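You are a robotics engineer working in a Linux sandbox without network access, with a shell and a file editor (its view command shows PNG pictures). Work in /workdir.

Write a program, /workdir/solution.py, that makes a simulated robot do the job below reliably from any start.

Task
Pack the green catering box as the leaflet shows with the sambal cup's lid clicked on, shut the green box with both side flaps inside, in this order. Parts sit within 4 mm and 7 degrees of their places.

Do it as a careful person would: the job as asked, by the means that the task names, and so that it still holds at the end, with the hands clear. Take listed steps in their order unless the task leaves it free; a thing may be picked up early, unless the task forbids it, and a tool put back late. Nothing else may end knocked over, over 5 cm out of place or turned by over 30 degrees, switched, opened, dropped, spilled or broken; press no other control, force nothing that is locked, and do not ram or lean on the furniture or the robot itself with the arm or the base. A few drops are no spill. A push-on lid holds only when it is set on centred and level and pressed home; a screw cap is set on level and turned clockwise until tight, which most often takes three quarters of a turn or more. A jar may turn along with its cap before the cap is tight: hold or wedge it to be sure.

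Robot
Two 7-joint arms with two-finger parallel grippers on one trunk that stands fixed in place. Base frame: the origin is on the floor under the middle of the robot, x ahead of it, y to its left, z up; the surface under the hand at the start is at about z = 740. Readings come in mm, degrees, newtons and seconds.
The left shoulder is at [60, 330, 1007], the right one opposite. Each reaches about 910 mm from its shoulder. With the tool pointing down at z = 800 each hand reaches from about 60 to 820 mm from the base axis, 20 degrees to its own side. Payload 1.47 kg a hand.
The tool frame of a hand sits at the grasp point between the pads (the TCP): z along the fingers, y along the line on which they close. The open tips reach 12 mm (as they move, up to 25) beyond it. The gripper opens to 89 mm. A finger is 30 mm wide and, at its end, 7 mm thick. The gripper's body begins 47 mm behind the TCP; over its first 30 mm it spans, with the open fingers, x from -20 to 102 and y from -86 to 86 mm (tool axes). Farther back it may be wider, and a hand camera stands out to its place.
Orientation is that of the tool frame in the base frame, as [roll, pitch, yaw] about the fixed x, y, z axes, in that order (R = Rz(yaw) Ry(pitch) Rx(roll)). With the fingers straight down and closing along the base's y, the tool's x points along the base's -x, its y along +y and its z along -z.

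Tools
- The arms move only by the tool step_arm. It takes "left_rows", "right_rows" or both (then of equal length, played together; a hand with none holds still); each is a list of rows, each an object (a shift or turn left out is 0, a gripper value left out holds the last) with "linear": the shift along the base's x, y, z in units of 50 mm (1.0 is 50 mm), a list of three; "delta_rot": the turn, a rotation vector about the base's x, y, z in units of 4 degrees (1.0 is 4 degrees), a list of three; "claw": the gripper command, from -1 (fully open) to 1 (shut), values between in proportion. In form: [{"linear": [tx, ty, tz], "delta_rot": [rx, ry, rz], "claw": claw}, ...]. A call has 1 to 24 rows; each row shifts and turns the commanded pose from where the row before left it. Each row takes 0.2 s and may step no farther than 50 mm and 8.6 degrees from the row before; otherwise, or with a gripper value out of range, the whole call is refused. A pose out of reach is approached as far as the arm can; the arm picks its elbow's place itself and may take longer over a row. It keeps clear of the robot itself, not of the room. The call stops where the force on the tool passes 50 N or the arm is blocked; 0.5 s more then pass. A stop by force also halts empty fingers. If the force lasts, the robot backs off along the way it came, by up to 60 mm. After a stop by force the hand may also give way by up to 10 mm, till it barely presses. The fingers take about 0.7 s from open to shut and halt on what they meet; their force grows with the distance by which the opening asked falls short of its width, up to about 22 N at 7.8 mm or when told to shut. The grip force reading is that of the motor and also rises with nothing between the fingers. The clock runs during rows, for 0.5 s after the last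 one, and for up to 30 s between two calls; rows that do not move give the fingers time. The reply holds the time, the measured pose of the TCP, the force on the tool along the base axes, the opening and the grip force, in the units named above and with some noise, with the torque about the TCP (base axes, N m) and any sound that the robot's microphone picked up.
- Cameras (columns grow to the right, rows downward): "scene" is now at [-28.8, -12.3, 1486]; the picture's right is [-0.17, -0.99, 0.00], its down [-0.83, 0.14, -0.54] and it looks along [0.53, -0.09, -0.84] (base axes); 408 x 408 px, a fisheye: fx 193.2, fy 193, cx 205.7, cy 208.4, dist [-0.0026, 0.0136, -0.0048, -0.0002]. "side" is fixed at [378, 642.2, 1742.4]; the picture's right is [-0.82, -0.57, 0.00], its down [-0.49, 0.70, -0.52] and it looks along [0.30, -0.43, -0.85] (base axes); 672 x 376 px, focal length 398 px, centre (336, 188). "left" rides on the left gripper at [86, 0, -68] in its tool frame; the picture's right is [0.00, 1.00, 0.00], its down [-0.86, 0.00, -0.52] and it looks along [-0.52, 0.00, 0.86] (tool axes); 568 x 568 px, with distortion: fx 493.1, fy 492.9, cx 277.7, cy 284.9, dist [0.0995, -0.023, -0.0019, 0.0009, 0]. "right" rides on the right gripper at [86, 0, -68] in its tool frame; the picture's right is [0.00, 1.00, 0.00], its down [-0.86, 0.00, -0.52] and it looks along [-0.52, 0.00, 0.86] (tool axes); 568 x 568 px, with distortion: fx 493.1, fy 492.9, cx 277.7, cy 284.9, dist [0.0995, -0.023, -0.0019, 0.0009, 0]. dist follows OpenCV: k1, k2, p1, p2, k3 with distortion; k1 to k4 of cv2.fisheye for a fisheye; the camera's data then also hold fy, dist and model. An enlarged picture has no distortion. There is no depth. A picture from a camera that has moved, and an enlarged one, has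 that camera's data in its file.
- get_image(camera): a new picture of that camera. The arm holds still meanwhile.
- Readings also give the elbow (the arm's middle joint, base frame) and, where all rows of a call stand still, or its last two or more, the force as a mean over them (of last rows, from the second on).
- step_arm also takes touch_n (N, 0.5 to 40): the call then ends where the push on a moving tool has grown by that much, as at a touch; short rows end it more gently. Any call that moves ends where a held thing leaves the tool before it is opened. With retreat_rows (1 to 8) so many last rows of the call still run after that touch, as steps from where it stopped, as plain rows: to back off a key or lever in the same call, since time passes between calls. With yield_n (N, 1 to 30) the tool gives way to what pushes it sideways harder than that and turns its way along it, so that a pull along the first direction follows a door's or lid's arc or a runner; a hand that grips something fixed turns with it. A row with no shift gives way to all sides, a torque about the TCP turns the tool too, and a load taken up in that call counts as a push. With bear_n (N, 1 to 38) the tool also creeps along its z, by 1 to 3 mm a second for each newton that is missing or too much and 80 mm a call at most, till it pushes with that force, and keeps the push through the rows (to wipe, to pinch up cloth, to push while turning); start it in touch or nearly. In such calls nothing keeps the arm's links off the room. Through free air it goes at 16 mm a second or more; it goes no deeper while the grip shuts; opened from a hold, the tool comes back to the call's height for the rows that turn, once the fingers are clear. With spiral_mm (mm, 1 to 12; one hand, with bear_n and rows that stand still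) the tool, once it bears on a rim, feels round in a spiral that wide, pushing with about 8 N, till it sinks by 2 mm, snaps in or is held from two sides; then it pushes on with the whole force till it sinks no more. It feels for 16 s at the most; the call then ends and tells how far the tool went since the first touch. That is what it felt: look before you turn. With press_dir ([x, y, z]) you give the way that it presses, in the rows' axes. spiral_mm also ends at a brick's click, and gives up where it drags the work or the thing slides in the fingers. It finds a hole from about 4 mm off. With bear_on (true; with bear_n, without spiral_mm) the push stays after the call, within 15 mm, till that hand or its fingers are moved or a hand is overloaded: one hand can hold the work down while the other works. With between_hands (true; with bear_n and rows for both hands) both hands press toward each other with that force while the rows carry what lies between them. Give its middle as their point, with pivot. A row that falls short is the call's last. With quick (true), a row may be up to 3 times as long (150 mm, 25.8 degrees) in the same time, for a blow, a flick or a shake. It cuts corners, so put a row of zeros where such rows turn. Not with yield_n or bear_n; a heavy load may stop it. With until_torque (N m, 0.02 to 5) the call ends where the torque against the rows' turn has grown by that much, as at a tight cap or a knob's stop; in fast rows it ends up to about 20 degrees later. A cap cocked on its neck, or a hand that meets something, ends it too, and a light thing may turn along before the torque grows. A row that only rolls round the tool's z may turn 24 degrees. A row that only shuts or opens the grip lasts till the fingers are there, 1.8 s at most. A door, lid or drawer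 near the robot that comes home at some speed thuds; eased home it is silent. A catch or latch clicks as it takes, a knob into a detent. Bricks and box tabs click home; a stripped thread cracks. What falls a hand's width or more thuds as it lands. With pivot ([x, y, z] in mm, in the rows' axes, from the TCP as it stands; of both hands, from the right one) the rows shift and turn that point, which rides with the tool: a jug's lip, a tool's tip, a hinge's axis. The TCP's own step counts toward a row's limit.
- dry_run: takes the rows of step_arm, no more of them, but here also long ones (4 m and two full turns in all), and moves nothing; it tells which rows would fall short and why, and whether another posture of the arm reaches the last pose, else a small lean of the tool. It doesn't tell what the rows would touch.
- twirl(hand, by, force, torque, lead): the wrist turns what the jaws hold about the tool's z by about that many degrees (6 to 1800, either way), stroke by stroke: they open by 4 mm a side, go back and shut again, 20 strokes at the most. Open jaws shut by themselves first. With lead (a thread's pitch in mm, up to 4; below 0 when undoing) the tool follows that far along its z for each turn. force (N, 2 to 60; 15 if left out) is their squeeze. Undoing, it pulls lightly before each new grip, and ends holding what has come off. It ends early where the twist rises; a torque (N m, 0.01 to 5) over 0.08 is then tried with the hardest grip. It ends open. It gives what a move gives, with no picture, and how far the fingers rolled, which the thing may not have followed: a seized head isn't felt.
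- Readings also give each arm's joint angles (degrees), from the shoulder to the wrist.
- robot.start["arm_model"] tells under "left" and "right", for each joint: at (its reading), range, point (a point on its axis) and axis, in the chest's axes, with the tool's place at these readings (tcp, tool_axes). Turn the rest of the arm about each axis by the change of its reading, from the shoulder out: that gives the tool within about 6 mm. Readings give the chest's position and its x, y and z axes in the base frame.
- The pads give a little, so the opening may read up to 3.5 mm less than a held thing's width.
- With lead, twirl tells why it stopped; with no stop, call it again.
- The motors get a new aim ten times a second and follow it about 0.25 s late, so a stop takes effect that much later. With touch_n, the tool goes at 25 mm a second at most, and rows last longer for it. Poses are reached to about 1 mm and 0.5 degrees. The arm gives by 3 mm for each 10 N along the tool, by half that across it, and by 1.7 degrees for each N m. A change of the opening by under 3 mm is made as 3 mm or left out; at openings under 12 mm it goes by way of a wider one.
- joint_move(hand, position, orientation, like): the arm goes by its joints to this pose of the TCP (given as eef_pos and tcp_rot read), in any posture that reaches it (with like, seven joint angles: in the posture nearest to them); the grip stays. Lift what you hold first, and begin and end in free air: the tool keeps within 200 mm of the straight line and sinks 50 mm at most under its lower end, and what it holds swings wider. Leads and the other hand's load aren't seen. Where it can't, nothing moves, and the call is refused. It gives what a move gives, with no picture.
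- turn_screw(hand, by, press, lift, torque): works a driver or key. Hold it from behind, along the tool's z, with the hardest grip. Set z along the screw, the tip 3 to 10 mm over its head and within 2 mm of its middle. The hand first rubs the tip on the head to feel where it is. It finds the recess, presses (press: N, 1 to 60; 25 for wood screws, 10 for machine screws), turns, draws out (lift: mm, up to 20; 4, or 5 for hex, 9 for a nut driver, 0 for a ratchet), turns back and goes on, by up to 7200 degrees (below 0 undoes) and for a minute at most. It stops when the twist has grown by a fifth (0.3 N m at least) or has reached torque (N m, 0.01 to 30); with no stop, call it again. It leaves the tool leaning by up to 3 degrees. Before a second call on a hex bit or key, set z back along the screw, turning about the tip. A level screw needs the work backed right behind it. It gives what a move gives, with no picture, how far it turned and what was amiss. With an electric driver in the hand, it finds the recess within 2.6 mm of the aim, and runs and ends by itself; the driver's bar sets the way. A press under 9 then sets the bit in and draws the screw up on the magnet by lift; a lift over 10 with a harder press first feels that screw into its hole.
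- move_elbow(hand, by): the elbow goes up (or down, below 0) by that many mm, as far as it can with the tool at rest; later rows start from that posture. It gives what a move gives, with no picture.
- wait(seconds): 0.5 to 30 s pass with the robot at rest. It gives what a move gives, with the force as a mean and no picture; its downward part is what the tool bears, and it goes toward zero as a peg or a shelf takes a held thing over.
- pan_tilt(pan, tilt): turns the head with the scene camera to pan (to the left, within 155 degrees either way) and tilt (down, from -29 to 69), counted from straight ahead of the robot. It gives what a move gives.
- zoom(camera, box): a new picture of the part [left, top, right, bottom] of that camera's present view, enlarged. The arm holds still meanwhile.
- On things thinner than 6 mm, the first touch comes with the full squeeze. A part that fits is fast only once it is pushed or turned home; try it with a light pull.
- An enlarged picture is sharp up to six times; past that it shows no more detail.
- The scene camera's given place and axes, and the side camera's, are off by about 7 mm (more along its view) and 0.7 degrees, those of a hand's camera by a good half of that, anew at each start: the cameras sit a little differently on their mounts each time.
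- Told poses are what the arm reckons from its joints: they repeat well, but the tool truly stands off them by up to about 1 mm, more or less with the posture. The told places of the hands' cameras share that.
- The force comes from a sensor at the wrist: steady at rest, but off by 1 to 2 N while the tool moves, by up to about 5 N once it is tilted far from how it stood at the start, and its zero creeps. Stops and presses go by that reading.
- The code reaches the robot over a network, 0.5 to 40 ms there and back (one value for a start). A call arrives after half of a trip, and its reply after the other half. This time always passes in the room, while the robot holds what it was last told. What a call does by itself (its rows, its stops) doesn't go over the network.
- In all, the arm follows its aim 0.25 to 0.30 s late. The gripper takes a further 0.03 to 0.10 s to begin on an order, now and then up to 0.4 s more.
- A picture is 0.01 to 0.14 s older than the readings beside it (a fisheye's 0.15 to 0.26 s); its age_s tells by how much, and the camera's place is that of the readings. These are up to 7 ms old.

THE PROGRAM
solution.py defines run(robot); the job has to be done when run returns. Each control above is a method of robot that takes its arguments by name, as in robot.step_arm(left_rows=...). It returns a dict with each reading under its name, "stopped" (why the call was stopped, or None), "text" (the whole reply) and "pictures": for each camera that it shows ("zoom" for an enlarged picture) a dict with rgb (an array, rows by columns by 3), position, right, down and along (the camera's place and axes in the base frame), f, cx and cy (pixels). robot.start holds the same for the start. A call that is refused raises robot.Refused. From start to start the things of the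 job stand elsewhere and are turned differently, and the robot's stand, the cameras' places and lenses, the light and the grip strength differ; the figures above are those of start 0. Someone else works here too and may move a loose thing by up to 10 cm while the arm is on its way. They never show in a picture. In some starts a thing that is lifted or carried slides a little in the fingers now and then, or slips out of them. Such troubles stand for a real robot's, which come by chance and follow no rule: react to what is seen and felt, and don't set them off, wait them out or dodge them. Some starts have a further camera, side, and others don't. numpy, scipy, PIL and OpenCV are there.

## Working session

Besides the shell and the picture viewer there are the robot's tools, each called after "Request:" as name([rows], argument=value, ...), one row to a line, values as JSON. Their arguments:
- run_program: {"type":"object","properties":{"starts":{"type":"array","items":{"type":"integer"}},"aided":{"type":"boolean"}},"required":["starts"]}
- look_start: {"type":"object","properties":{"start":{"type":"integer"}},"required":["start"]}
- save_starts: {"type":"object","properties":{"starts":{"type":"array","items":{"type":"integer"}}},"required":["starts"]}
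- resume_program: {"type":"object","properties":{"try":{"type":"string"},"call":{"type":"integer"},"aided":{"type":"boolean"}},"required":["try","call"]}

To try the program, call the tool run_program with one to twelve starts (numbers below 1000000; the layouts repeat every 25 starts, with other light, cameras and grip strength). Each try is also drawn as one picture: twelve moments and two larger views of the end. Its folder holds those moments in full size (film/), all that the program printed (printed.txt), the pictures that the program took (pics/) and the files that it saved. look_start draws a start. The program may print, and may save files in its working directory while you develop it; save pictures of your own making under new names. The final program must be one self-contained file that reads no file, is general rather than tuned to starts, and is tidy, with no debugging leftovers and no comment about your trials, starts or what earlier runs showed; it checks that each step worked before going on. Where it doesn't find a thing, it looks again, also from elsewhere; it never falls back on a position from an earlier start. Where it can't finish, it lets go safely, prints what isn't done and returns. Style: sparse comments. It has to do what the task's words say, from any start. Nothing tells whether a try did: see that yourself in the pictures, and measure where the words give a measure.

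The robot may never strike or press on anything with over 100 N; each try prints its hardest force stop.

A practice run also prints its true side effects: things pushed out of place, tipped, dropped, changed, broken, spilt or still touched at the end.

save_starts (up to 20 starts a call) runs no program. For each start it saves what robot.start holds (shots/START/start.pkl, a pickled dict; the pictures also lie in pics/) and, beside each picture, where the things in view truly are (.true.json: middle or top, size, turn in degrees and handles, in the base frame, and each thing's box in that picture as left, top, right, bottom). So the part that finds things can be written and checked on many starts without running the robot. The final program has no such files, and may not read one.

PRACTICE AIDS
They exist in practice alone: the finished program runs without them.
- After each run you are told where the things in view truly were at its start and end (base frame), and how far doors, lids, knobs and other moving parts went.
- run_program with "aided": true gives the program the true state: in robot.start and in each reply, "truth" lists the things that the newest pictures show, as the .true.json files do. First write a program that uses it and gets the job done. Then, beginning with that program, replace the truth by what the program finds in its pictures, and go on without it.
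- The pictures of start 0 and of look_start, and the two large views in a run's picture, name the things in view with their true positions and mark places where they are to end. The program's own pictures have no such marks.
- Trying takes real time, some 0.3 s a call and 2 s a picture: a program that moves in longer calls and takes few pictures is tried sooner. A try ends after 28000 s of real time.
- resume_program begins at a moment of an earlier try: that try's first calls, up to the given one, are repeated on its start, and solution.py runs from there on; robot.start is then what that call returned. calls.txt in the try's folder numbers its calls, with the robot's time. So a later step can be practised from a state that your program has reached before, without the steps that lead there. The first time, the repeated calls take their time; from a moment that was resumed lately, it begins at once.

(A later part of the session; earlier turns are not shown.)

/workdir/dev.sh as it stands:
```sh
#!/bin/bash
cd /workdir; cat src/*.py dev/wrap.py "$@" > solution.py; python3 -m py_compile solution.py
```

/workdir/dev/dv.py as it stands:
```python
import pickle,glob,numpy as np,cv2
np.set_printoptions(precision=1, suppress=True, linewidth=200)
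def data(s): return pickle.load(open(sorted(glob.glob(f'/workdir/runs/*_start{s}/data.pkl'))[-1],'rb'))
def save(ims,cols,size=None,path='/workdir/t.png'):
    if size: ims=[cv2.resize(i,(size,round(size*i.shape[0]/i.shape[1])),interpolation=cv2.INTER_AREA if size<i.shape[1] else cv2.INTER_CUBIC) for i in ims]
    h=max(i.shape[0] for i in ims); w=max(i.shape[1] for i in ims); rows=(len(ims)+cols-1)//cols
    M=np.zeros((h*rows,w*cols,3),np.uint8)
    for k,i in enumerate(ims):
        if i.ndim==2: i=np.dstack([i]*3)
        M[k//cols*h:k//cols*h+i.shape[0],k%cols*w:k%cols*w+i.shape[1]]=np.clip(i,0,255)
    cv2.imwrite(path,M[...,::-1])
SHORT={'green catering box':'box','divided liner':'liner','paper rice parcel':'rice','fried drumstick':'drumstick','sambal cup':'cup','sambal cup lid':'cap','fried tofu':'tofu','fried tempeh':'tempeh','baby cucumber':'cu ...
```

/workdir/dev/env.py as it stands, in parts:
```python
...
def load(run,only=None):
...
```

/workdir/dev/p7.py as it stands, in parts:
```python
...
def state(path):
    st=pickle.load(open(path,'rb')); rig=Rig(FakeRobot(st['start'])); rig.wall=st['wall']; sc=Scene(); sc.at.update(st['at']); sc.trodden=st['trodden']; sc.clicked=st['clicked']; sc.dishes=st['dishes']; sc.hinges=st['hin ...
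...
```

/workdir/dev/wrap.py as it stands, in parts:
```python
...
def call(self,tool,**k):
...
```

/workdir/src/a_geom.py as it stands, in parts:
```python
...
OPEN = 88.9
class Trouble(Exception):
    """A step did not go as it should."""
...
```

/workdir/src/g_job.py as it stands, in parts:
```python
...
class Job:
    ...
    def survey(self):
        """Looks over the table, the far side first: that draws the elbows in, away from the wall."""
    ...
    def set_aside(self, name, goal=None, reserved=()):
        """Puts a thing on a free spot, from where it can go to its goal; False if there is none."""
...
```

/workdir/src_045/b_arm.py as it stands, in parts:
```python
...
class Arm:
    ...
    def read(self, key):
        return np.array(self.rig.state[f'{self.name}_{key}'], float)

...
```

```bash
cd /workdir && ls runs/048_start42/ | head -30; grep -E "^(46[3-9]|47[0-9]|48[0-6])[ :.]" runs/048_start42/calls.txt | cut -c1-150; cat dev/env.py; cat dev/v9.py
```

```text
calls.txt
film
film.png
log.txt
pics
printed.txt
shots.pkl
solution.py
state_119.pkl
state_151.pkl
state_188.pkl
state_223.pkl
state_463.pkl
trace.txt
463 557.1 s get_image
464 563.5 s joint_move
465 566.0 s joint_move
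466 566.0 s get_image
467 568.0 s step_arm
468 571.7 s joint_move
469 571.7 s get_image
470 572.7 s step_arm
471 575.1 s step_arm
472 575.8 s step_arm
473 576.6 s step_arm
474 577.4 s step_arm
475 577.4 s get_image
476 578.8 s step_arm
477 580.4 s step_arm
478 581.4 s wait
479 582.4 s step_arm
480 583.4 s step_arm
481 584.4 s wait
482 585.4 s step_arm
483 586.9 s step_arm
484 587.9 s wait
485 588.9 s step_arm
486 590.3 s step_arm
import sys,time; sys.path.insert(0,'/workdir/dev')
from dv import *
import os
exec(''.join(open(f'/workdir/src/{n}').read() for n in sorted(os.listdir('/workdir/src')) if n.endswith('.py')))
np.set_printoptions(precision=1, suppress=True, linewidth=200)
STARTS=(0,1,2,4,5,8,10,14,15,17,18)
class FakeRobot:
    def __init__(s,start): s.start=start
def setup(k):
    d=data(k); rig=Rig(FakeRobot(d['start'])); views={}
    for s in d['shots']:
        arm=getattr(rig,s['hand']); rig.state[arm.name+'_grip_width']=s['width']
        v=views[SHORT.get(s['tag'],s['tag']),s['hand'][0]]=View(arm,s['pic']); v.near=[]
    T={SHORT[n]:shift(*t['centre'][:2],t['foot_top_z'][0])@rz(t['yaw']) for n,t in d['truth'].items() if n in SHORT}
    return rig,views,T
def balance(rig,V):
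    for a in rig.arms:
        px=np.concatenate([v.raw[:350:4,::4].reshape(-1,3) for key,v in V.items() if v.arm is a and key[0].startswith('sur')])+1
        a.grey=(np.median(px/px[:,1:2],0)*np.median(px[:,1])).astype(np.float32)
def draw(v,parts,im=None,z=1,col=(255,0,255),cover=(),common=False):
    if im is None: im=cv2.resize(((np.asarray(v.picture['rgb'])/255.)**0.8*255).astype(np.uint8),None,fx=z,fy=z,interpolation=cv2.INTER_CUBIC)
    a,b,s,n=v.outline(parts,4 if z==1 else 2,common=common); P=np.vstack(parts); P=P[a]+s*(P[b]-P[a]); uv=v.project(P)[~hidden(list(cover),P,v.camera[:3,3])]
    for u in ((uv+0.5)*z-0.5).round().astype(int):
        if 0<=u[0]<im.shape[1] and 0<=u[1]<im.shape[0]: im[u[1]:u[1]+1+(z>2),u[0]:u[0]+1+(z>2)]=col
    return im
def crop(v,P,half,im,z):
    u=(v.project(P)*z).astype(int); h=half*z; im=np.pad(im,((h,h),(h,h),(0,0))); u=np.clip(u,0,568*z-1); return im[u[1]:u[1]+2*h,u[0]:u[0]+2*h]
def calibrated(k):
    rig,V,T=setup(k); balance(rig,V); f=f'/workdir/data/cal{k}.npy'
    if os.path.exists(f): x=np.load(f)
    else:
        sc=Scene(); sc.at=T; ft=[]; terms=[]
        for key,v in V.items():
            i=0 if v.arm is rig.left else 6
            def cam(x,v=v,i=i): return nudged(v.tool@v.arm.told_mount,x[i:i+6])
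            terms.append((v,'box',v.fingers(),lambda x,cam=cam:(cam(x),[apply(T['box']@shift(x[12],x[13],0)@rz(x[14]),p) for p in box_form(105+x[15],[0,0])])))
            terms.append((v,'liner',v.fingers()+sc.blocks('liner'),lambda x,cam=cam:(cam(x),[apply(T['liner']@shift(x[16],x[17],0)@rz(x[18]),FORMS['liner'][0])])))
            if key[0].startswith('sur'): ft.append((v,'fingers',carried(v.tool,[finger_blocks(v.width)[i] for i in (1,6)]),lambda x,v=v,cam=cam:(cam(x),[apply(v.tool,p) for p in pad_form(v.width)])))
        x,q,n=adjust(ft,np.zeros(12),[3,3,5,.3,.3,.3]*2,[45,30,15,6,3,3])
        x,q,n=adjust(terms+ft,np.r_[x,np.zeros(7)],[5,5,8,1,1,1]*2+[3,3,1,2]+[3,3,1],[10,6,3,3]); np.save(f,x)
    rig.left.mount=nudged(rig.left.told_mount,x[:6]); rig.right.mount=nudged(rig.right.told_mount,x[6:12])
    return rig,V,T
SH={v:k for k,v in SHORT.items()}
def load(run,only=None):
    import glob,pickle
    d=pickle.load(open(glob.glob(f'/workdir/runs/*{run}/shots.pkl')[-1] if '_' in run else sorted(glob.glob(f'/workdir/runs/*_start{run}/shots.pkl'))[-1],'rb'))
    rig=Rig(FakeRobot(d['start'])); V=[]
    for s in d['shots']:
        if only is not None and len(V) not in only: V.append(None); continue
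        arm=getattr(rig,s['hand']); rig.state[arm.name+'_grip_width']=s['width']; arm.load=s['load'] and Load(s['load'][0],s['load'][1],Scene().shape(s['load'][0]),None,None); s['pic']['rgb']=cv2.imdecode(s['pic']['rgb'],1)
        v=View(arm,s['pic']); v.near=s.get('near',[]); v.s=s; v.index=len(V); arm.mount=s['mount']; arm.grey=s['grey']; V.append(v)
        v.T={n:shift(*t['centre'][:2],t['foot_top_z'][0])@rz(t['yaw']) for n,t in s['truth'].items() if n in SH}
    return rig,V
def bright(v,z=1,g=0.6): return cv2.resize(((np.asarray(v.picture['rgb'])/255.)**g*255).astype(np.uint8),None,fx=z,fy=z,interpolation=cv2.INTER_CUBIC)
def loadpics(run,state,names,width=88.9):
    import json,pickle,glob
    st=pickle.load(open(state,'rb')); rig=Rig(FakeRobot(st['start'])); V={}
    for a,(m,t,g) in zip(rig.arms,st['mounts']): a.mount,a.told_mount,a.grey=m,t,g
    for n in names:
        f=glob.glob(f'/workdir/runs/{run}/pics/{n:03d}_*.json')[0]; p=json.load(open(f)); p['rgb']=cv2.imread(f[:-4]+'png')[...,::-1]
        arm=getattr(rig,f.split('_')[-1][:-5]); rig.state[arm.name+'_grip_width']=width; V[n]=View(arm,p); V[n].near=[]; V[n].index=n
    return rig,V,st
exec(open('/workdir/dev/env.py').read())
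# v9.py name half run:idx ...  enlarged, contrast-stretched crops
ims=[]; L={}; args=sys.argv[1:]
for a in args:
    name,run,i=a.split(':')
    if run not in L: L[run]=load(run,[int(b.split(':')[2]) for b in args if b.split(':')[1]==run])
    rig,V=L[run]; v=V[int(i)]; v.arm.mount=v.s['mount']; z=4; c=np.array(v.s['truth'][name]['centre'])
    half=int(0.62*max(SIZE[name])*493/norm(v.camera[:3,3]-c))
    ims.append(crop(v,c,half,bright(v,z,0.9),z))
save(ims,int(os.environ.get('C',5)),int(os.environ.get('S',310)))
```

```bash
cd /workdir && export OMP_NUM_THREADS=1 OPENBLAS_NUM_THREADS=1; C=4 S=330 timeout 200 python3 dev/v9.py tofu:048_start42:86 tofu:048_start42:87 tofu:048_start42:90 tofu:048_start42:91 tofu:048_start42:92 tofu:048_start42:93 tofu:048_start42:106 tofu:048_start42:107; python3 - <<'E'
import pickle
d=pickle.load(open('/workdir/runs/048_start42/shots.pkl','rb'))
for i in (85,87,88,90,110):
    print(i,d['shots'][i]['call'],d['shots'][i]['truth']['tofu'])
E
```

```text
85 466 {'name': 'fried tofu', 'centre': [747.0, -296.0, 758.0], 'size': [27.0, 56.0, 29.0], 'yaw': -57.0, 'tilt': 0, 'foot_top_z': [744.0, 773.0]}
87 475 {'name': 'fried tofu', 'centre': [747.0, -296.0, 758.0], 'size': [27.0, 56.0, 29.0], 'yaw': -57.0, 'tilt': 0, 'foot_top_z': [744.0, 773.0]}
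88 489 {'name': 'fried tofu', 'centre': [747.0, -296.0, 758.0], 'size': [27.0, 56.0, 29.0], 'yaw': -55.0, 'tilt': 0, 'foot_top_z': [744.0, 773.0]}
90 493 {'name': 'fried tofu', 'centre': [747.0, -296.0, 758.0], 'size': [27.0, 56.0, 29.0], 'yaw': -55.0, 'tilt': 0, 'foot_top_z': [744.0, 773.0]}
110 545 {'name': 'fried tofu', 'centre': [747.0, -296.0, 758.0], 'size': [27.0, 56.0, 29.0], 'yaw': -55.0, 'tilt': 0, 'foot_top_z': [744.0, 773.0]}
```

View /workdir/t.png

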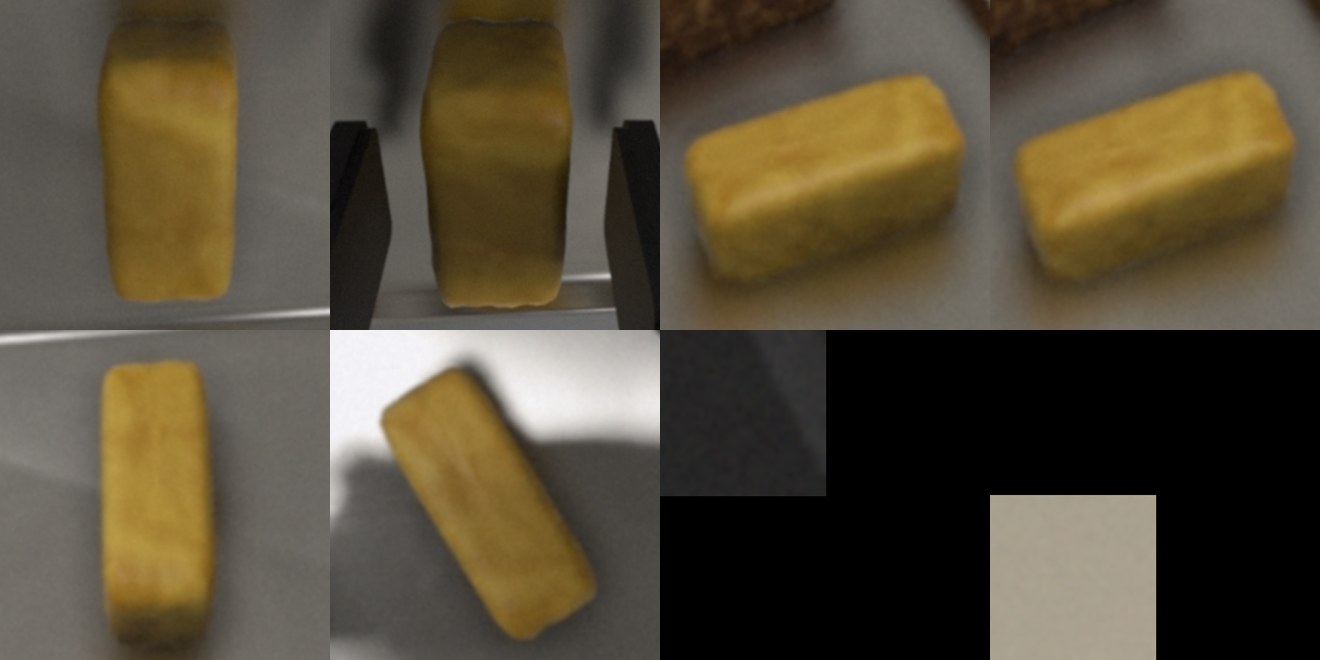

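```bash
cd /workdir
cat > dev/x7.py <<'E'
def claw(w): return float(np.clip(1-2*w/OPEN,-1,1))
def rows(job,arm,rs,**k):
    t=job.rig.state['time']; r=job.rig.call('step_arm',**{f'{arm.name}_rows':rs},**k)
    return f"{r['time']-t:.1f}/{arm.width:.1f}/{arm.read('finger_force'):.1f}"+('!' if r['stopped'] else '')
def close_on(job,arm,name,grip):
    for top,low,n in ((44,35.5,12),(34.5,26,12),(32.5,24,12),(31.5,23,15),(30,21.5,40)):
        out=[]
        for i in range(n):
            rows(job,arm,[{'claw':claw(top)}])
            out.append(rows(job,arm,[{'claw':claw(low)}]))
            if low<22 and arm.read('finger_force')<1: break
        print(top,low,*out)
    raise RuntimeError('done')
Job.close_on=close_on
def _run(robot):
    job=Job(robot); job.survey(); job.set_aside('tofu')
E
./dev.sh dev/x7.py
```

```text
(no output)
```

Request:
run_program(starts=[42,11,9], aided=true)

```text
start 42: the program ran to its end; ended at 155 s after 136 calls; force stops 0; side effects: meal tofu broken; meal tofu is still touched; picture: runs/049_start42/film.png
truly, at the start (base frame, mm): green catering box middle [392.0, -38.0, 769.0], turned 171.0 degrees; divided liner middle [424.0, 204.0, 753.0], turned -125.0 degrees; paper rice parcel middle [705.0, 269.0, 764.0], turned -103.0 degrees; baby cucumber middle [707.0, -245.0, 756.0], turned 28.0 degrees; fried drumstick middle [681.0, 162.0, 760.0], turned -95.0 degrees; sambal cup middle [654.0, -86.0, 755.0], turned -58.0 degrees; fried tofu middle [747.0, -296.0, 758.0], turned -57.0 degrees; fried tempeh middle [785.0, -345.0, 760.0], turned -48.0 degrees; sambal cup lid middle [506.0, -320.0, 745.0], turned -144.0 degrees; box lid middle [378.0, -123.0, 865.0], turned to -8.1 degrees (shut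 97.0, open 0.0); lid side flap middle [257.0, -101.0, 856.0], turned to -0.0 degrees (shut 101.0, open 0.0); lid side flap middle [500.0, -141.0, 856.0], turned to -0.0 degrees (shut 101.0, open 0.0); shallow steel dish middle [690.0, 206.0, 746.0], turned -103.0 degrees
truly, at the end (base frame, mm): green catering box middle [392.0, -38.0, 769.0], turned 171.0 degrees; divided liner middle [424.0, 204.0, 753.0], turned -125.0 degrees; paper rice parcel middle [705.0, 269.0, 764.0], turned -103.0 degrees; baby cucumber middle [707.0, -245.0, 756.0], turned 28.0 degrees; fried drumstick middle [681.0, 162.0, 760.0], turned -95.0 degrees; sambal cup middle [654.0, -86.0, 755.0], turned -58.0 degrees; fried tofu middle [746.0, -294.0, 758.0], turned -55.0 degrees; fried tempeh middle [785.0, -345.0, 760.0], turned -48.0 degrees; sambal cup lid middle [506.0, -320.0, 745.0], turned -144.0 degrees; shallow steel dish middle [747.0, -296.0, 746.0], turned -52.0 degrees; sweet soy bottle middle [921.0, -450.0, 829.0], turned -90.0 degrees; lid side flap middle [500.0, -141.0, 856.0], turned to -0.0 degrees (shut 101.0, open 0.0); box lid middle [378.0, -123.0, 865.0], turned to -8.1 degrees (shut 97.0, open 0.0)
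truly, parts that move: box lid turns from 97 (shut) to 0 (open) degrees: -8.1 at the start, -8.1 to -8.1 on the way, -8.1 at the end; lid side flap turns from 101 (shut) to 0 (open) degrees: -0 at the start, -0 to -0 on the way, -0 at the end; lid side flap turns from 101 (shut) to 0 (open) degrees: -0 at the start, -0 to -0 on the way, -0 at the end; lid side flap turns from 101 (shut) to 0 (open) degrees: -0 at the start, -0 to -0 on the way, -0 at the end
44 35.5 1.2/35.6/0.1 0.9/35.6/0.2 1.0/35.6/0.0 0.9/35.6/0.1 1.0/35.6/0.1 1.0/35.6/0.0 0.9/35.6/0.0 1.0/35.6/0.0 1.0/35.6/0.0 1.0/35.6/0.1 1.0/35.6/0.0 0.9/35.6/0.1
34.5 26 1.0/25.7/0.1 0.9/25.7/0.0 1.0/25.7/0.0 1.0/25.7/0.0 1.0/25.7/0.0 1.0/25.7/0.1 0.9/25.7/0.2 1.0/25.7/0.0 1.0/25.7/0.0 1.1/25.7/0.0 1.0/25.7/0.1 0.9/25.7/0.1
32.5 24 1.0/24.1/0.2 1.2/22.8/1.6 1.0/24.1/1.1 1.5/24.1/0.0! 0.9/24.4/0.7 1.0/24.4/0.4 1.0/24.4/0.0 1.0/24.4/0.1 1.0/24.4/0.1 0.9/24.4/0.1 1.0/24.4/0.1 1.0/24.4/0.0
31.5 23 1.5/23.1/0.0! 0.9/23.1/0.1 1.0/23.1/0.0 0.9/23.1/0.1 1.0/23.1/0.0 1.0/23.1/0.0 0.9/23.1/0.0 1.0/23.1/0.1 0.9/23.1/0.0 1.0/23.1/0.0 1.0/23.1/0.1 0.9/23.1/0.1 1.0/23.1/0.0 1.0/23.1/0.2 1.0/23.1/0.0
30 21.5 1.0/21.4/1.3 1.1/20.5/1.9 1.0/21.4/1.3 1.5/21.4/0.8!
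", line 2019, in g
    try: r=f(self,*a,**k)
           ~^^^^^^^^^^^^^
  File "solution.py", line 1592, in take
    if not self.close_on(arm, name, way.grip):
           ~~~~~~~~~~~~~^^^^^^^^^^^^^^^^^^^^^
  File "solution.py", line 2110, in close_on
    raise RuntimeError('done')
RuntimeError: done

t=155 cpu=16 line[   6.3 -244.    -1.5]64 drum[-285.1 -276.2   -0.5]94 rice[-205.3 -369.9   -0.5]86 cup[-266.7   30.9   -4.5] cap[-157.1  285.2  -27.5] tofu[-432.1  222.5   -1. ]-46 temp[-509.   266.7   -0.5]-39 cucu[-287.9  196.    -1. ]37

start 11: the program ran to its end; ended at 224 s after 208 calls; force stops 0; side effects: meal tofu is still touched; picture: runs/049_start11/film.png
truly, at the start (base frame, mm): green catering box middle [560.0, 6.0, 769.0], turned -16.0 degrees; divided liner middle [484.0, 232.0, 753.0], turned -105.0 degrees; paper rice parcel middle [735.0, 320.0, 764.0], turned -81.0 degrees; baby cucumber middle [769.0, -221.0, 756.0], turned -5.0 degrees; fried drumstick middle [752.0, 212.0, 760.0], turned -73.0 degrees; sambal cup middle [452.0, -209.0, 755.0], turned 15.0 degrees; fried tofu middle [775.0, -285.0, 758.0], turned -90.0 degrees; fried tempeh middle [780.0, -348.0, 760.0], turned -81.0 degrees; sambal cup lid middle [774.0, -18.0, 745.0], turned -177.0 degrees; lid side flap middle [465.0, 122.0, 856.0], turned to -0.0 degrees (shut 101.0, open 0.0); box lid middle [584.0, 89.0, 865.0], turned to -8.1 degrees (shut 97.0, open 0.0); lid side flap middle [701.0, 53.0, 856.0], turned to -0.0 degrees (shut 101.0, open 0.0)
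truly, at the end (base frame, mm): green catering box middle [560.0, 6.0, 769.0], turned -16.0 degrees; divided liner middle [484.0, 232.0, 753.0], turned -105.0 degrees; paper rice parcel middle [735.0, 320.0, 764.0], turned -81.0 degrees; baby cucumber middle [769.0, -221.0, 756.0], turned -5.0 degrees; fried drumstick middle [752.0, 212.0, 760.0], turned -73.0 degrees; sambal cup middle [452.0, -209.0, 755.0], turned 15.0 degrees; fried tofu middle [777.0, -284.0, 758.0], turned -88.0 degrees; fried tempeh middle [780.0, -348.0, 760.0], turned -81.0 degrees; sambal cup lid middle [774.0, -18.0, 745.0], turned -177.0 degrees; shallow steel dish middle [775.0, -285.0, 746.0], turned -85.0 degrees; sweet soy bottle middle [971.0, -400.0, 829.0], turned -90.0 degrees; lid side flap middle [701.0, 53.0, 856.0], turned to -0.0 degrees (shut 101.0, open 0.0); lid side flap middle [465.0, 122.0, 856.0], turned to -0.0 degrees (shut 101.0, open 0.0); box lid middle [584.0, 89.0, 865.0], turned to -8.1 degrees (shut 97.0, open 0.0)
truly, parts that move: lid side flap turns from 101 (shut) to 0 (open) degrees: -0 at the start, -0 to -0 on the way, -0 at the end; box lid turns from 97 (shut) to 0 (open) degrees: -8.1 at the start, -8.1 to -8.1 on the way, -8.1 at the end; lid side flap turns from 101 (shut) to 0 (open) degrees: -0 at the start, -0 to -0 on the way, -0 at the end; lid side flap turns from 101 (shut) to 0 (open) degrees: -0 at the start, -0 to -0 on the way, -0 at the end
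44 35.5 0.9/35.3/0.0 0.9/35.3/0.0 0.9/35.3/0.0 0.9/35.3/0.1 0.9/35.3/0.0 0.9/35.3/0.2 0.9/35.3/0.2 0.9/35.3/0.0 0.9/35.3/0.0 0.9/35.3/0.0 0.9/35.3/0.1 0.9/35.3/0.1
34.5 26 0.9/26.4/0.5 0.9/26.4/0.1 0.9/26.4/0.2 0.9/26.4/0.1 0.9/26.4/0.0 0.9/26.4/0.0 0.9/26.4/0.0 1.1/26.4/0.1 0.9/26.4/0.0 0.9/26.4/0.1 0.9/26.4/0.0 0.9/26.4/0.0
32.5 24 1.4/23.9/0.0! 1.0/24.5/0.4 1.0/24.5/0.8 1.0/23.9/0.7 1.0/24.5/0.8 1.0/24.5/0.1 1.0/24.5/0.0 1.0/23.9/0.6 1.0/24.5/1.0 1.0/24.5/0.5 1.2/24.5/0.0 1.0/23.9/0.9
31.5 23 1.0/23.2/0.7 1.5/23.2/0.0! 1.5/22.9/0.0! 0.9/23.2/0.4 0.9/23.6/0.4 0.9/23.6/0.4 0.9/23.2/0.6 0.9/23.6/1.1 0.9/23.6/0.5 0.9/22.9/0.8 0.9/23.6/0.5 0.9/23.6/0.1 0.9/22.9/0.7 0.9/23.2/0.7 0.9/23.6/0.5
30 21.5 0.9/22.0/1.0 0.9/21.7/1.8 1.1/21.1/2.3 0.9/21.7/1.0 1.1/21.1/2.5 0.9/21.7/1.3 1.1/21.1/1.8 0.9/21.7/1.5 1.1/21.1/2.3 0.9/21.7/1.3 1.1/21.1/1.9 0.9/21.7/1.4 1.1/21.1/1.3 0.9/21.7/1.3 1.1/21.1/2.0 0.9/22.0/1.6 1.1/21.1/2.0 0.9/22.0/1.8 1.1/21.1/2.0 0.9/22.0/1.3 1.1/21.1/1.8 0.9/22.0/1.9 1.1/21.1/1.8 0.9/22.0/1.1 1.1/21.1/2.1 0.9/21.7/1.3 1.1/21.1/2.3 0.9/21.7/1.4 1.5/22.3/1.5! 1.0/22.0/1.4 1.0/21.7/1.1 1.2/21.1/1.6 1.0/21.7/1.0 1.2/21.1/1.8 1.0/21.7/1.6 1.2/21.1/1.9 1.0/21.7/1.7 1.0/20.5/14.4 0.9/22.0/1.2 1.4/22.3/1.5!
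", line 2019, in g
    try: r=f(self,*a,**k)
           ~^^^^^^^^^^^^^
  File "solution.py", line 1592, in take
    if not self.close_on(arm, name, way.grip):
           ~~~~~~~~~~~~~^^^^^^^^^^^^^^^^^^^^^
  File "solution.py", line 2110, in close_on
    raise RuntimeError('done')
RuntimeError: done

t=224 cpu=16 line[-135.3  196.3   -1.5]-89 drum[ 96.9 217.4  -0.5]-57 rice[137.5 332.4  -0.5]-65 cup[ -45.  -211.9   -4.5] cap[211.9  60.4 -27.5] tofu[ 246.1 -194.    -1. ]-72 temp[ 236.3 -254.6   -0.5]-65 cucu[ 319.1 -119.8   -1. ]11

start 9: the program ran to its end; ended at 172 s after 153 calls; force stops 0; side effects: meal tofu broken; meal tofu is still touched; picture: runs/049_start9/film.png
truly, at the start (base frame, mm): green catering box middle [513.0, -25.0, 769.0], turned 26.0 degrees; divided liner middle [457.0, 224.0, 753.0], turned -152.0 degrees; paper rice parcel middle [727.0, 370.0, 764.0], turned -88.0 degrees; baby cucumber middle [654.0, -207.0, 756.0], turned -13.0 degrees; fried drumstick middle [731.0, 260.0, 760.0], turned -80.0 degrees; sambal cup middle [769.0, -41.0, 755.0], turned 76.0 degrees; fried tofu middle [651.0, -272.0, 758.0], turned -98.0 degrees; fried tempeh middle [648.0, -335.0, 760.0], turned -89.0 degrees; sambal cup lid middle [471.0, -265.0, 745.0], turned 83.0 degrees; box lid middle [475.0, 53.0, 865.0], turned to -8.1 degrees (shut 97.0, open 0.0); lid side flap middle [366.0, -2.0, 856.0], turned to -0.0 degrees (shut 101.0, open 0.0); lid side flap middle [587.0, 104.0, 856.0], turned to -0.0 degrees (shut 101.0, open 0.0)
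truly, at the end (base frame, mm): green catering box middle [513.0, -25.0, 769.0], turned 26.0 degrees; divided liner middle [457.0, 224.0, 753.0], turned -152.0 degrees; paper rice parcel middle [727.0, 370.0, 764.0], turned -88.0 degrees; baby cucumber middle [654.0, -207.0, 756.0], turned -13.0 degrees; fried drumstick middle [731.0, 260.0, 760.0], turned -80.0 degrees; sambal cup middle [769.0, -41.0, 755.0], turned 76.0 degrees; fried tofu middle [652.0, -272.0, 758.0], turned -96.0 degrees; fried tempeh middle [648.0, -335.0, 760.0], turned -89.0 degrees; sambal cup lid middle [471.0, -265.0, 745.0], turned 83.0 degrees; shallow steel dish middle [651.0, -272.0, 746.0], turned -93.0 degrees; sweet soy bottle middle [971.0, -450.0, 829.0], turned -90.0 degrees; box lid middle [475.0, 53.0, 865.0], turned to -8.1 degrees (shut 97.0, open 0.0); lid side flap middle [587.0, 104.0, 856.0], turned to -0.0 degrees (shut 101.0, open 0.0); lid side flap middle [366.0, -2.0, 856.0], turned to -0.0 degrees (shut 101.0, open 0.0)
truly, parts that move: box lid turns from 97 (shut) to 0 (open) degrees: -8.1 at the start, -8.1 to -8.1 on the way, -8.1 at the end; lid side flap turns from 101 (shut) to 0 (open) degrees: -0 at the start, -0 to -0 on the way, -0 at the end; lid side flap turns from 101 (shut) to 0 (open) degrees: -0 at the start, -0 to -0 on the way, -0 at the end; lid side flap turns from 101 (shut) to 0 (open) degrees: -0 at the start, -0 to -0 on the way, -0 at the end
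44 35.5 1.0/35.2/0.2 0.9/35.2/0.1 1.1/35.2/0.1 1.0/35.2/0.0 1.0/35.2/0.1 0.9/35.2/0.0 1.0/35.2/0.2 1.0/35.2/0.0 1.0/35.2/0.0 0.9/35.2/0.1 1.0/35.2/0.0 1.0/35.2/0.0
34.5 26 0.9/26.4/0.1 1.0/26.4/0.1 1.0/26.4/0.1 0.9/26.4/0.0 1.2/26.4/0.1 1.0/26.4/0.0 1.0/26.4/0.1 0.9/26.4/0.0 1.0/26.4/0.0 1.0/26.4/0.2 0.9/26.4/0.1 1.0/26.4/0.0
32.5 24 1.2/23.2/1.5 1.5/24.0/0.1! 1.0/24.4/0.3 0.9/24.4/0.2 1.0/24.0/1.5 1.0/24.4/0.5 0.9/24.4/0.7 0.9/24.4/0.0 1.0/24.0/1.3 0.9/24.4/0.7 0.9/24.4/0.4 1.0/24.4/0.1
31.5 23 1.5/22.8/0.6! 1.0/23.2/0.6 0.9/23.6/0.7 1.0/23.6/0.8 1.0/23.2/1.0 1.0/23.6/0.7 0.9/22.8/0.5 1.0/23.2/0.8 1.0/23.6/1.4 0.9/23.2/1.1 0.9/23.6/0.6 1.0/23.6/0.9 1.0/23.2/0.2 1.1/23.6/1.4 1.0/23.6/0.8
30 21.5 1.2/21.6/1.7 0.9/22.0/1.2 1.4/21.2/2.3 1.0/22.0/1.8 1.1/21.2/2.8 1.0/22.0/1.7 1.2/21.2/1.9 1.0/22.0/1.3 1.5/22.4/1.0! 1.0/22.0/1.3 1.6/22.0/0.9!
", line 2019, in g
    try: r=f(self,*a,**k)
           ~^^^^^^^^^^^^^
  File "solution.py", line 1592, in take
    if not self.close_on(arm, name, way.grip):
           ~~~~~~~~~~~~~^^^^^^^^^^^^^^^^^^^^^
  File "solution.py", line 2110, in close_on
    raise RuntimeError('done')
RuntimeError: done

t=172 cpu=16 line[ 58.8 248.3  -1.5]-178 drum[290.  127.1  -0.5]-106 rice[421.3 243.5  -0.5]66 cup[ 222.7 -102.1   -4.5] cap[-143.4 -172.8  -27.5] tofu[ -25.7 -257.9   -1. ]58 temp[ -87.4 -312.8   -0.5]65 cucu[ 102.5 -184.6   -1. ]-39
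```

```bash
cd /workdir && for d in runs/04[0-8]_start*; do [ -f $d/trace.txt ] || continue; grep -E "grip (21.5|20.2|18.9|23.7) " $d/log.txt | sed -E 's/^\[([0-9]+) .*grip ([0-9.]+) .*/\1 \2/' | while read n a; do echo -n "${d:5:3}/${d##*start}:$a "; grep -E "^$n " $d/trace.txt | sed -E 's/.* ([0-9.]+)s .* w([0-9.]+) g([0-9.]+).*/\1 \2 \3/' | tr '\n' ' '; echo -n '| '; done; done; echo; echo; for w in 50 36.5 17.5 22.5; do echo -n "asked $w: "; for d in runs/04[4-8]_start*; do [ -f $d/trace.txt ] || continue; grep -E "grip $w " $d/log.txt | sed -E 's/^\[([0-9]+) .*/\1/' | while read n; do grep -E "^$n " $d/trace.txt | sed -E 's/.* ([0-9.]+)s .* w([0-9.]+) g([0-9.]+).*/\1\/\2\/\3/' | tr '\n' ' '; done; done; echo; done
```

```text
044/22:21.5 0.9 22.4 2.7 | 044/22:23.7 1.0 24.1 1.1 | 044/22:21.5 0.9 22.4 3.3 | 044/22:23.7 0.7 24.1 1.1 | 044/22:21.5 0.9 22.4 2.7 | 044/24:21.5 0.9 22.9 2.5 | 044/3:21.5 0.9 22.7 2.6 | 044/3:23.7 0.9 24.0 1.6 | 044/3:21.5 0.9 22.7 2.5 | 044/7:21.5 0.9 22.8 2.7 | 044/7:20.2 1.0 22.0 3.7 | 044/9:21.5 1.5 22.0 0.2 | 044/9:20.2 1.2 20.4 2.4 | 044/9:23.7 0.9 24.0 0.2 | 044/9:21.5 1.5 21.6 0.6 | 044/9:20.2 0.9 20.4 2.0 | 044/9:18.9 1.2 19.6 2.5 | 048/116:21.5 0.9 22.4 2.9 | 048/29:21.5 1.0 22.4 3.4 | 048/35:21.5 0.9 22.4 3.1 | 048/38:21.5 1.1 21.1 5.9 | 048/39:21.5 0.9 22.8 2.7 | 048/42:21.5 1.6 21.4 0.0 | 048/42:20.2 1.0 20.5 1.7 | 048/42:18.9 1.5 19.5 2.6 | 048/42:21.5 0.9 22.1 0.4 | 048/42:20.2 0.9 20.5 0.7 | 048/42:18.9 1.2 19.1 2.5 | 

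asked 50: 1.1/52.0/4.9 1.0/52.0/5.9 1.0/52.1/4.8 1.1/52.1/5.4 1.3/51.1/4.2 1.0/52.1/4.6 1.1/52.1/4.7 1.3/52.0/4.9 1.0/51.6/5.3 1.6/52.0/5.6 1.0/51.2/4.4 1.3/52.1/4.5 1.3/52.1/4.8 1.0/52.1/5.0 1.0/51.9/4.9 1.0/51.9/4.5 1.2/51.9/4.9 1.5/51.5/6.6 1.0/52.1/5.4 1.1/52.1/4.9 1.0/52.1/5.4 1.1/52.0/5.2 
asked 36.5: 1.7/38.4/5.9 1.0/38.8/4.5 1.0/38.4/2.9 1.3/38.8/3.8 1.0/38.4/4.6 1.1/38.8/4.0 1.0/38.9/4.6 1.0/38.8/4.4 1.2/38.4/6.3 1.1/38.4/5.2 1.5/38.3/6.0 1.2/38.5/6.1 1.0/38.7/4.3 1.0/38.2/4.1 1.0/38.8/3.7 1.3/38.3/4.6 1.0/38.9/4.2 1.2/38.8/3.9 
asked 17.5: 0.9/19.7/5.8 1.1/19.7/5.7 1.0/20.1/4.5 1.0/20.1/4.5 1.0/20.0/3.9 1.0/20.0/4.3 1.2/19.6/6.0 1.1/19.6/6.1 1.2/19.6/7.5 1.6/19.6/7.2 1.0/19.5/6.6 1.4/19.6/5.6 1.0/20.0/4.8 1.3/19.5/6.5 1.0/19.6/5.4 
asked 22.5: 1.0/24.1/4.8 1.6/24.5/4.7 1.3/23.9/3.4 1.1/24.8/6.1 1.2/25.1/4.7 1.0/24.3/4.1 1.0/24.4/4.0 1.0/24.4/3.7 1.2/24.4/7.4 1.0/24.1/4.0 1.2/24.1/4.5 1.0/24.0/10.6 1.1/24.2/4.3 1.0/23.9/3.2 
```

```bash
cd /workdir && cat > dev/x7.py <<'E'
def claw(w): return float(np.clip(1-2*w/OPEN,-1,1))
def rows(job,arm,rs,**k):
    t=job.rig.state['time']; r=job.rig.call('step_arm',**{f'{arm.name}_rows':rs},**k)
    return f"{r['time']-t:.1f}/{arm.width:.1f}/{arm.read('finger_force'):.1f}"+('!' if r['stopped'] else '')
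def close_on(job,arm,name,grip):
    x=round(TR['tofu']['centre'][0]); kind=0 if x<700 else 1 if x<760 else 2
    out=[]
    for i in range(45):
        rows(job,arm,[{'claw':claw(30)}])
        if kind==0: out.append(rows(job,arm,[{'claw':claw(19)}]))
        if kind==1: out.append(rows(job,arm,[{'claw':claw(21.5),'linear':[0,0,0.004*(-1)**i]}]))
        if kind==2: out.append(rows(job,arm,[{'claw':claw(w),'linear':[0,0,0.004*(-1)**(i+k)]} for k,w in enumerate((29,28,27,26,25,24,23,22,21))]))
    print(kind,*out)
    raise Trouble('done')
Job.close_on=close_on
def _run(robot):
    job=Job(robot); job.survey()
    with contextlib.suppress(Trouble): job.set_aside('tofu')
E
./dev.sh dev/x7.py; sed -i 's/print(f"t={J\[0\].rig.state\[.time.\]:.0f} cpu={_time.process_time()-t:.0f}",\*(\[result(n) for n in ORDER\] if TR else \[\]))/&/' dev/wrap.py
```

```text
(no output)
```

Request:
run_program(starts=[42,11,9], aided=true)

```text
start 42: the program ran to its end; ended at 143 s after 120 calls; force stops 0; side effects: meal tofu broken; meal tofu is still touched; picture: runs/050_start42/film.png
truly, at the start (base frame, mm): green catering box middle [392.0, -38.0, 769.0], turned 171.0 degrees; divided liner middle [424.0, 204.0, 753.0], turned -125.0 degrees; paper rice parcel middle [705.0, 269.0, 764.0], turned -103.0 degrees; baby cucumber middle [707.0, -245.0, 756.0], turned 28.0 degrees; fried drumstick middle [681.0, 162.0, 760.0], turned -95.0 degrees; sambal cup middle [654.0, -86.0, 755.0], turned -58.0 degrees; fried tofu middle [747.0, -296.0, 758.0], turned -57.0 degrees; fried tempeh middle [785.0, -345.0, 760.0], turned -48.0 degrees; sambal cup lid middle [506.0, -320.0, 745.0], turned -144.0 degrees; box lid middle [378.0, -123.0, 865.0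], turned to -8.1 degrees (shut 97.0, open 0.0); lid side flap middle [257.0, -101.0, 856.0], turned to -0.0 degrees (shut 101.0, open 0.0); lid side flap middle [500.0, -141.0, 856.0], turned to -0.0 degrees (shut 101.0, open 0.0); shallow steel dish middle [690.0, 206.0, 746.0], turned -103.0 degrees
truly, at the end (base frame, mm): green catering box middle [392.0, -38.0, 769.0], turned 171.0 degrees; divided liner middle [424.0, 204.0, 753.0], turned -125.0 degrees; paper rice parcel middle [705.0, 269.0, 764.0], turned -103.0 degrees; baby cucumber middle [707.0, -245.0, 756.0], turned 28.0 degrees; fried drumstick middle [681.0, 162.0, 760.0], turned -95.0 degrees; sambal cup middle [654.0, -86.0, 755.0], turned -58.0 degrees; fried tofu middle [745.0, -293.0, 825.0], turned -55.0 degrees; fried tempeh middle [785.0, -345.0, 760.0], turned -48.0 degrees; sambal cup lid middle [506.0, -320.0, 745.0], turned -144.0 degrees; shallow steel dish middle [747.0, -296.0, 746.0], turned -52.0 degrees; sweet soy bottle middle [921.0, -450.0, 829.0], turned -90.0 degrees; lid side flap middle [500.0, -141.0, 856.0], turned to -0.0 degrees (shut 101.0, open 0.0); box lid middle [378.0, -123.0, 865.0], turned to -8.1 degrees (shut 97.0, open 0.0)
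truly, parts that move: box lid turns from 97 (shut) to 0 (open) degrees: -8.1 at the start, -8.1 to -8.1 on the way, -8.1 at the end; lid side flap turns from 101 (shut) to 0 (open) degrees: -0 at the start, -0 to -0 on the way, -0 at the end; lid side flap turns from 101 (shut) to 0 (open) degrees: -0 at the start, -0 to -0 on the way, -0 at the end; lid side flap turns from 101 (shut) to 0 (open) degrees: -0 at the start, -0 to -0 on the way, -0 at the end
1 1.9/22.1/1.3! 1.2/20.8/2.1 1.4/21.4/0.7! 1.0/22.1/1.4 1.0/22.4/1.0 1.0/21.4/1.6 1.0/22.1/0.9 0.9/21.1/1.0 1.0/21.4/0.9 1.0/22.1/1.2 1.0/21.1/1.0 1.0/21.4/0.9 0.9/22.1/0.7 1.0/21.1/0.7 1.0/21.4/1.0 1.0/22.4/1.0 1.0/21.4/0.9 0.9/22.1/1.0 1.0/22.4/1.2 0.9/21.4/1.0 1.0/22.1/0.7 1.0/22.4/0.7 0.9/21.4/0.8 1.0/22.1/0.6 0.9/22.4/0.8 1.0/21.4/0.3 1.0/22.1/1.1 0.9/22.4/0.7 1.0/21.4/0.7 1.0/22.1/1.0 1.0/22.4/1.4 1.0/21.4/1.1 0.9/22.1/1.3 1.0/22.4/0.4 1.0/21.4/1.3 1.0/22.1/0.7 1.0/22.4/0.8 0.9/21.4/1.4 1.0/22.1/1.2 1.0/22.4/1.2 1.0/22.1/1.2 1.0/22.1/0.3 0.9/21.1/0.5 1.0/22.1/1.0 0.9/22.1/1.1
t=142 cpu=16 line[   6.3 -244.    -1.5]64 drum[-285.1 -276.2   -0.5]94 rice[-205.3 -369.9   -0.5]86 cup[-266.7   30.9   -4.5] cap[-157.1  285.2  -27.5] tofu[-430.9  221.6   67. ]-46 temp[-509.   266.7   -0.5]-39 cucu[-287.9  196.    -1. ]37

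start 11: the program ran to its end; ended at 209 s after 120 calls; force stops 0; side effects: meal tofu broken; meal tofu is still touched; picture: runs/050_start11/film.png
truly, at the start (base frame, mm): green catering box middle [560.0, 6.0, 769.0], turned -16.0 degrees; divided liner middle [484.0, 232.0, 753.0], turned -105.0 degrees; paper rice parcel middle [735.0, 320.0, 764.0], turned -81.0 degrees; baby cucumber middle [769.0, -221.0, 756.0], turned -5.0 degrees; fried drumstick middle [752.0, 212.0, 760.0], turned -73.0 degrees; sambal cup middle [452.0, -209.0, 755.0], turned 15.0 degrees; fried tofu middle [775.0, -285.0, 758.0], turned -90.0 degrees; fried tempeh middle [780.0, -348.0, 760.0], turned -81.0 degrees; sambal cup lid middle [774.0, -18.0, 745.0], turned -177.0 degrees; lid side flap middle [465.0, 122.0, 856.0], turned to -0.0 degrees (shut 101.0, open 0.0); box lid middle [584.0, 89.0, 865.0], turned to -8.1 degrees (shut 97.0, open 0.0); lid side flap middle [701.0, 53.0, 856.0], turned to -0.0 degrees (shut 101.0, open 0.0)
truly, at the end (base frame, mm): green catering box middle [560.0, 6.0, 769.0], turned -16.0 degrees; divided liner middle [484.0, 232.0, 753.0], turned -105.0 degrees; paper rice parcel middle [735.0, 320.0, 764.0], turned -81.0 degrees; baby cucumber middle [769.0, -221.0, 756.0], turned -5.0 degrees; fried drumstick middle [752.0, 212.0, 760.0], turned -73.0 degrees; sambal cup middle [452.0, -209.0, 755.0], turned 15.0 degrees; fried tofu middle [777.0, -284.0, 825.0], turned -88.0 degrees; fried tempeh middle [780.0, -348.0, 760.0], turned -81.0 degrees; sambal cup lid middle [774.0, -18.0, 745.0], turned -177.0 degrees; shallow steel dish middle [775.0, -285.0, 746.0], turned -85.0 degrees; sweet soy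 bottle middle [971.0, -400.0, 829.0], turned -90.0 degrees; lid side flap middle [701.0, 53.0, 856.0], turned to -0.0 degrees (shut 101.0, open 0.0); lid side flap middle [465.0, 122.0, 856.0], turned to -0.0 degrees (shut 101.0, open 0.0); box lid middle [584.0, 89.0, 865.0], turned to -8.1 degrees (shut 97.0, open 0.0)
truly, parts that move: lid side flap turns from 101 (shut) to 0 (open) degrees: -0 at the start, -0 to -0 on the way, -0 at the end; box lid turns from 97 (shut) to 0 (open) degrees: -8.1 at the start, -8.1 to -8.1 on the way, -8.1 at the end; lid side flap turns from 101 (shut) to 0 (open) degrees: -0 at the start, -0 to -0 on the way, -0 at the end; lid side flap turns from 101 (shut) to 0 (open) degrees: -0 at the start, -0 to -0 on the way, -0 at the end
2 2.4/22.0/3.8 2.6/22.0/3.3 2.4/22.0/4.0 2.6/22.0/3.6 2.6/22.0/3.6 2.6/22.0/3.7 2.4/22.0/3.6 2.6/22.3/2.5 2.6/22.3/3.0 2.4/21.7/3.1 2.6/22.0/2.5 2.4/21.7/3.6 2.4/22.0/3.4 2.4/22.0/3.3 2.6/21.7/3.5 2.6/22.0/3.1 2.4/21.7/3.3 2.4/21.7/3.5 2.6/22.0/2.5 2.4/21.7/3.5 2.4/22.0/3.0 2.6/21.7/3.4 3.4/21.1/0.1! 2.9/21.7/0.5 2.4/22.0/0.0 2.9/21.1/0.8 2.3/21.7/0.2 2.9/21.7/0.8 2.4/22.3/0.0 2.9/20.8/1.4 2.3/21.1/0.8 2.3/21.7/0.3 2.9/20.5/1.5 2.9/21.7/0.8 2.9/21.1/1.1 2.3/21.7/0.5 2.3/21.7/1.0 2.3/20.8/0.5 2.3/21.1/1.1 2.9/21.7/0.5 2.9/21.1/1.2 2.3/21.7/0.8 2.8/20.8/1.2 2.4/21.1/1.0 2.3/21.7/1.3
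t=209 cpu=16 line[-135.3  196.3   -1.5]-89 drum[ 96.9 217.4  -0.5]-57 rice[137.5 332.4  -0.5]-65 cup[ -45.  -211.9   -4.5] cap[211.9  60.4 -27.5] tofu[ 246.1 -194.    66. ]-72 temp[ 236.3 -254.6   -0.5]-65 cucu[ 319.1 -119.8   -1. ]11

start 9: the program ran to its end; ended at 137 s after 117 calls; force stops 0; side effects: meal tofu broken; meal tofu is still touched; picture: runs/050_start9/film.png
truly, at the start (base frame, mm): green catering box middle [513.0, -25.0, 769.0], turned 26.0 degrees; divided liner middle [457.0, 224.0, 753.0], turned -152.0 degrees; paper rice parcel middle [727.0, 370.0, 764.0], turned -88.0 degrees; baby cucumber middle [654.0, -207.0, 756.0], turned -13.0 degrees; fried drumstick middle [731.0, 260.0, 760.0], turned -80.0 degrees; sambal cup middle [769.0, -41.0, 755.0], turned 76.0 degrees; fried tofu middle [651.0, -272.0, 758.0], turned -98.0 degrees; fried tempeh middle [648.0, -335.0, 760.0], turned -89.0 degrees; sambal cup lid middle [471.0, -265.0, 745.0], turned 83.0 degrees; box lid middle [475.0, 53.0, 865.0], turned to -8.1 degrees (shut 97.0, open 0.0); lid side flap middle [366.0, -2.0, 856.0], turned to -0.0 degrees (shut 101.0, open 0.0); lid side flap middle [587.0, 104.0, 856.0], turned to -0.0 degrees (shut 101.0, open 0.0)
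truly, at the end (base frame, mm): green catering box middle [513.0, -25.0, 769.0], turned 26.0 degrees; divided liner middle [457.0, 224.0, 753.0], turned -152.0 degrees; paper rice parcel middle [727.0, 370.0, 764.0], turned -88.0 degrees; baby cucumber middle [654.0, -207.0, 756.0], turned -13.0 degrees; fried drumstick middle [731.0, 260.0, 760.0], turned -80.0 degrees; sambal cup middle [769.0, -41.0, 755.0], turned 76.0 degrees; fried tofu middle [651.0, -273.0, 825.0], turned -96.0 degrees; fried tempeh middle [648.0, -335.0, 760.0], turned -89.0 degrees; sambal cup lid middle [471.0, -265.0, 745.0], turned 83.0 degrees; shallow steel dish middle [651.0, -272.0, 746.0], turned -93.0 degrees; sweet soy bottle middle [971.0, -450.0, 829.0], turned -90.0 degrees; box lid middle [475.0, 53.0, 865.0], turned to -8.1 degrees (shut 97.0, open 0.0); lid side flap middle [587.0, 104.0, 856.0], turned to -0.0 degrees (shut 101.0, open 0.0); lid side flap middle [366.0, -2.0, 856.0], turned to -0.0 degrees (shut 101.0, open 0.0)
truly, parts that move: box lid turns from 97 (shut) to 0 (open) degrees: -8.1 at the start, -8.1 to -8.1 on the way, -8.1 at the end; lid side flap turns from 101 (shut) to 0 (open) degrees: -0 at the start, -0 to -0 on the way, -0 at the end; lid side flap turns from 101 (shut) to 0 (open) degrees: -0 at the start, -0 to -0 on the way, -0 at the end; lid side flap turns from 101 (shut) to 0 (open) degrees: -0 at the start, -0 to -0 on the way, -0 at the end
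0 2.1/20.8/4.6 1.5/20.4/5.7 1.7/22.8/0.1 1.0/20.0/3.0 1.0/20.0/2.4 1.5/20.0/1.1! 1.0/19.6/1.4 1.1/18.8/2.4 0.9/19.6/1.4 1.0/17.6/17.8 1.0/19.2/1.3 1.1/18.8/2.3 1.1/16.0/18.2 0.9/19.2/0.6 1.5/19.2/0.1! 0.9/19.6/1.1 1.0/19.2/1.1 1.4/19.6/0.8 1.0/19.2/1.3 0.9/19.6/0.4 1.0/20.0/1.2 1.0/19.2/1.3 0.9/19.6/0.8 0.9/19.2/0.6 1.0/19.6/0.6 1.0/20.0/0.7 0.9/19.2/1.3 1.0/19.6/0.7 1.0/18.8/0.9 0.9/19.6/0.4 0.9/20.0/0.9 1.0/19.2/0.8 1.0/19.6/1.0 0.9/19.2/0.7 1.2/19.6/1.3 1.0/20.0/0.7 0.9/19.2/1.0 0.9/19.6/0.9 1.0/19.2/1.7 1.0/19.6/0.8 0.9/20.0/1.1 1.0/19.2/0.9 1.2/19.6/1.4 0.9/19.2/0.5 0.9/19.6/0.8
t=137 cpu=15 line[ 58.8 248.3  -1.5]-178 drum[290.  127.1  -0.5]-106 rice[421.3 243.5  -0.5]66 cup[ 222.7 -102.1   -4.5] cap[-143.4 -172.8  -27.5] tofu[ -27.1 -258.4   66. ]58 temp[ -87.4 -312.8   -0.5]65 cucu[ 102.5 -184.6   -1. ]-39
```

```bash
cd /workdir
cat > dev/x7.py <<'E'
def claw(w): return float(np.clip(1-2*w/OPEN,-1,1))
def rows(job,arm,rs,**k):
    t=job.rig.state['time']; r=job.rig.call('step_arm',**{f'{arm.name}_rows':rs},**k)
    return f"{r['time']-t:.1f}/{arm.width:.1f}/{arm.read('finger_force'):.1f}"+('!' if r['stopped'] else '')
def close_on(job,arm,name,grip):
    out=[]; dice=np.random.default_rng(1)
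    for i in range(25):
        rows(job,arm,[{'claw':claw(30)}]); _time.sleep(dice.uniform(0,0.1))
        out.append(rows(job,arm,[{'claw':claw(w),'linear':[0,0,0.004*(-1)**(i+k)]} for k,w in enumerate((29,28,27,26,25,24,23,22,21))]))
        if arm.read('finger_force')<1: break
    print(*out)
    raise Trouble('done')
Job.close_on=close_on
def _run(robot):
    job=Job(robot); job.survey()
    with contextlib.suppress(Trouble): job.set_aside('tofu')
    TR.clear()
E
./dev.sh dev/x7.py
```

```text
(no output)
```

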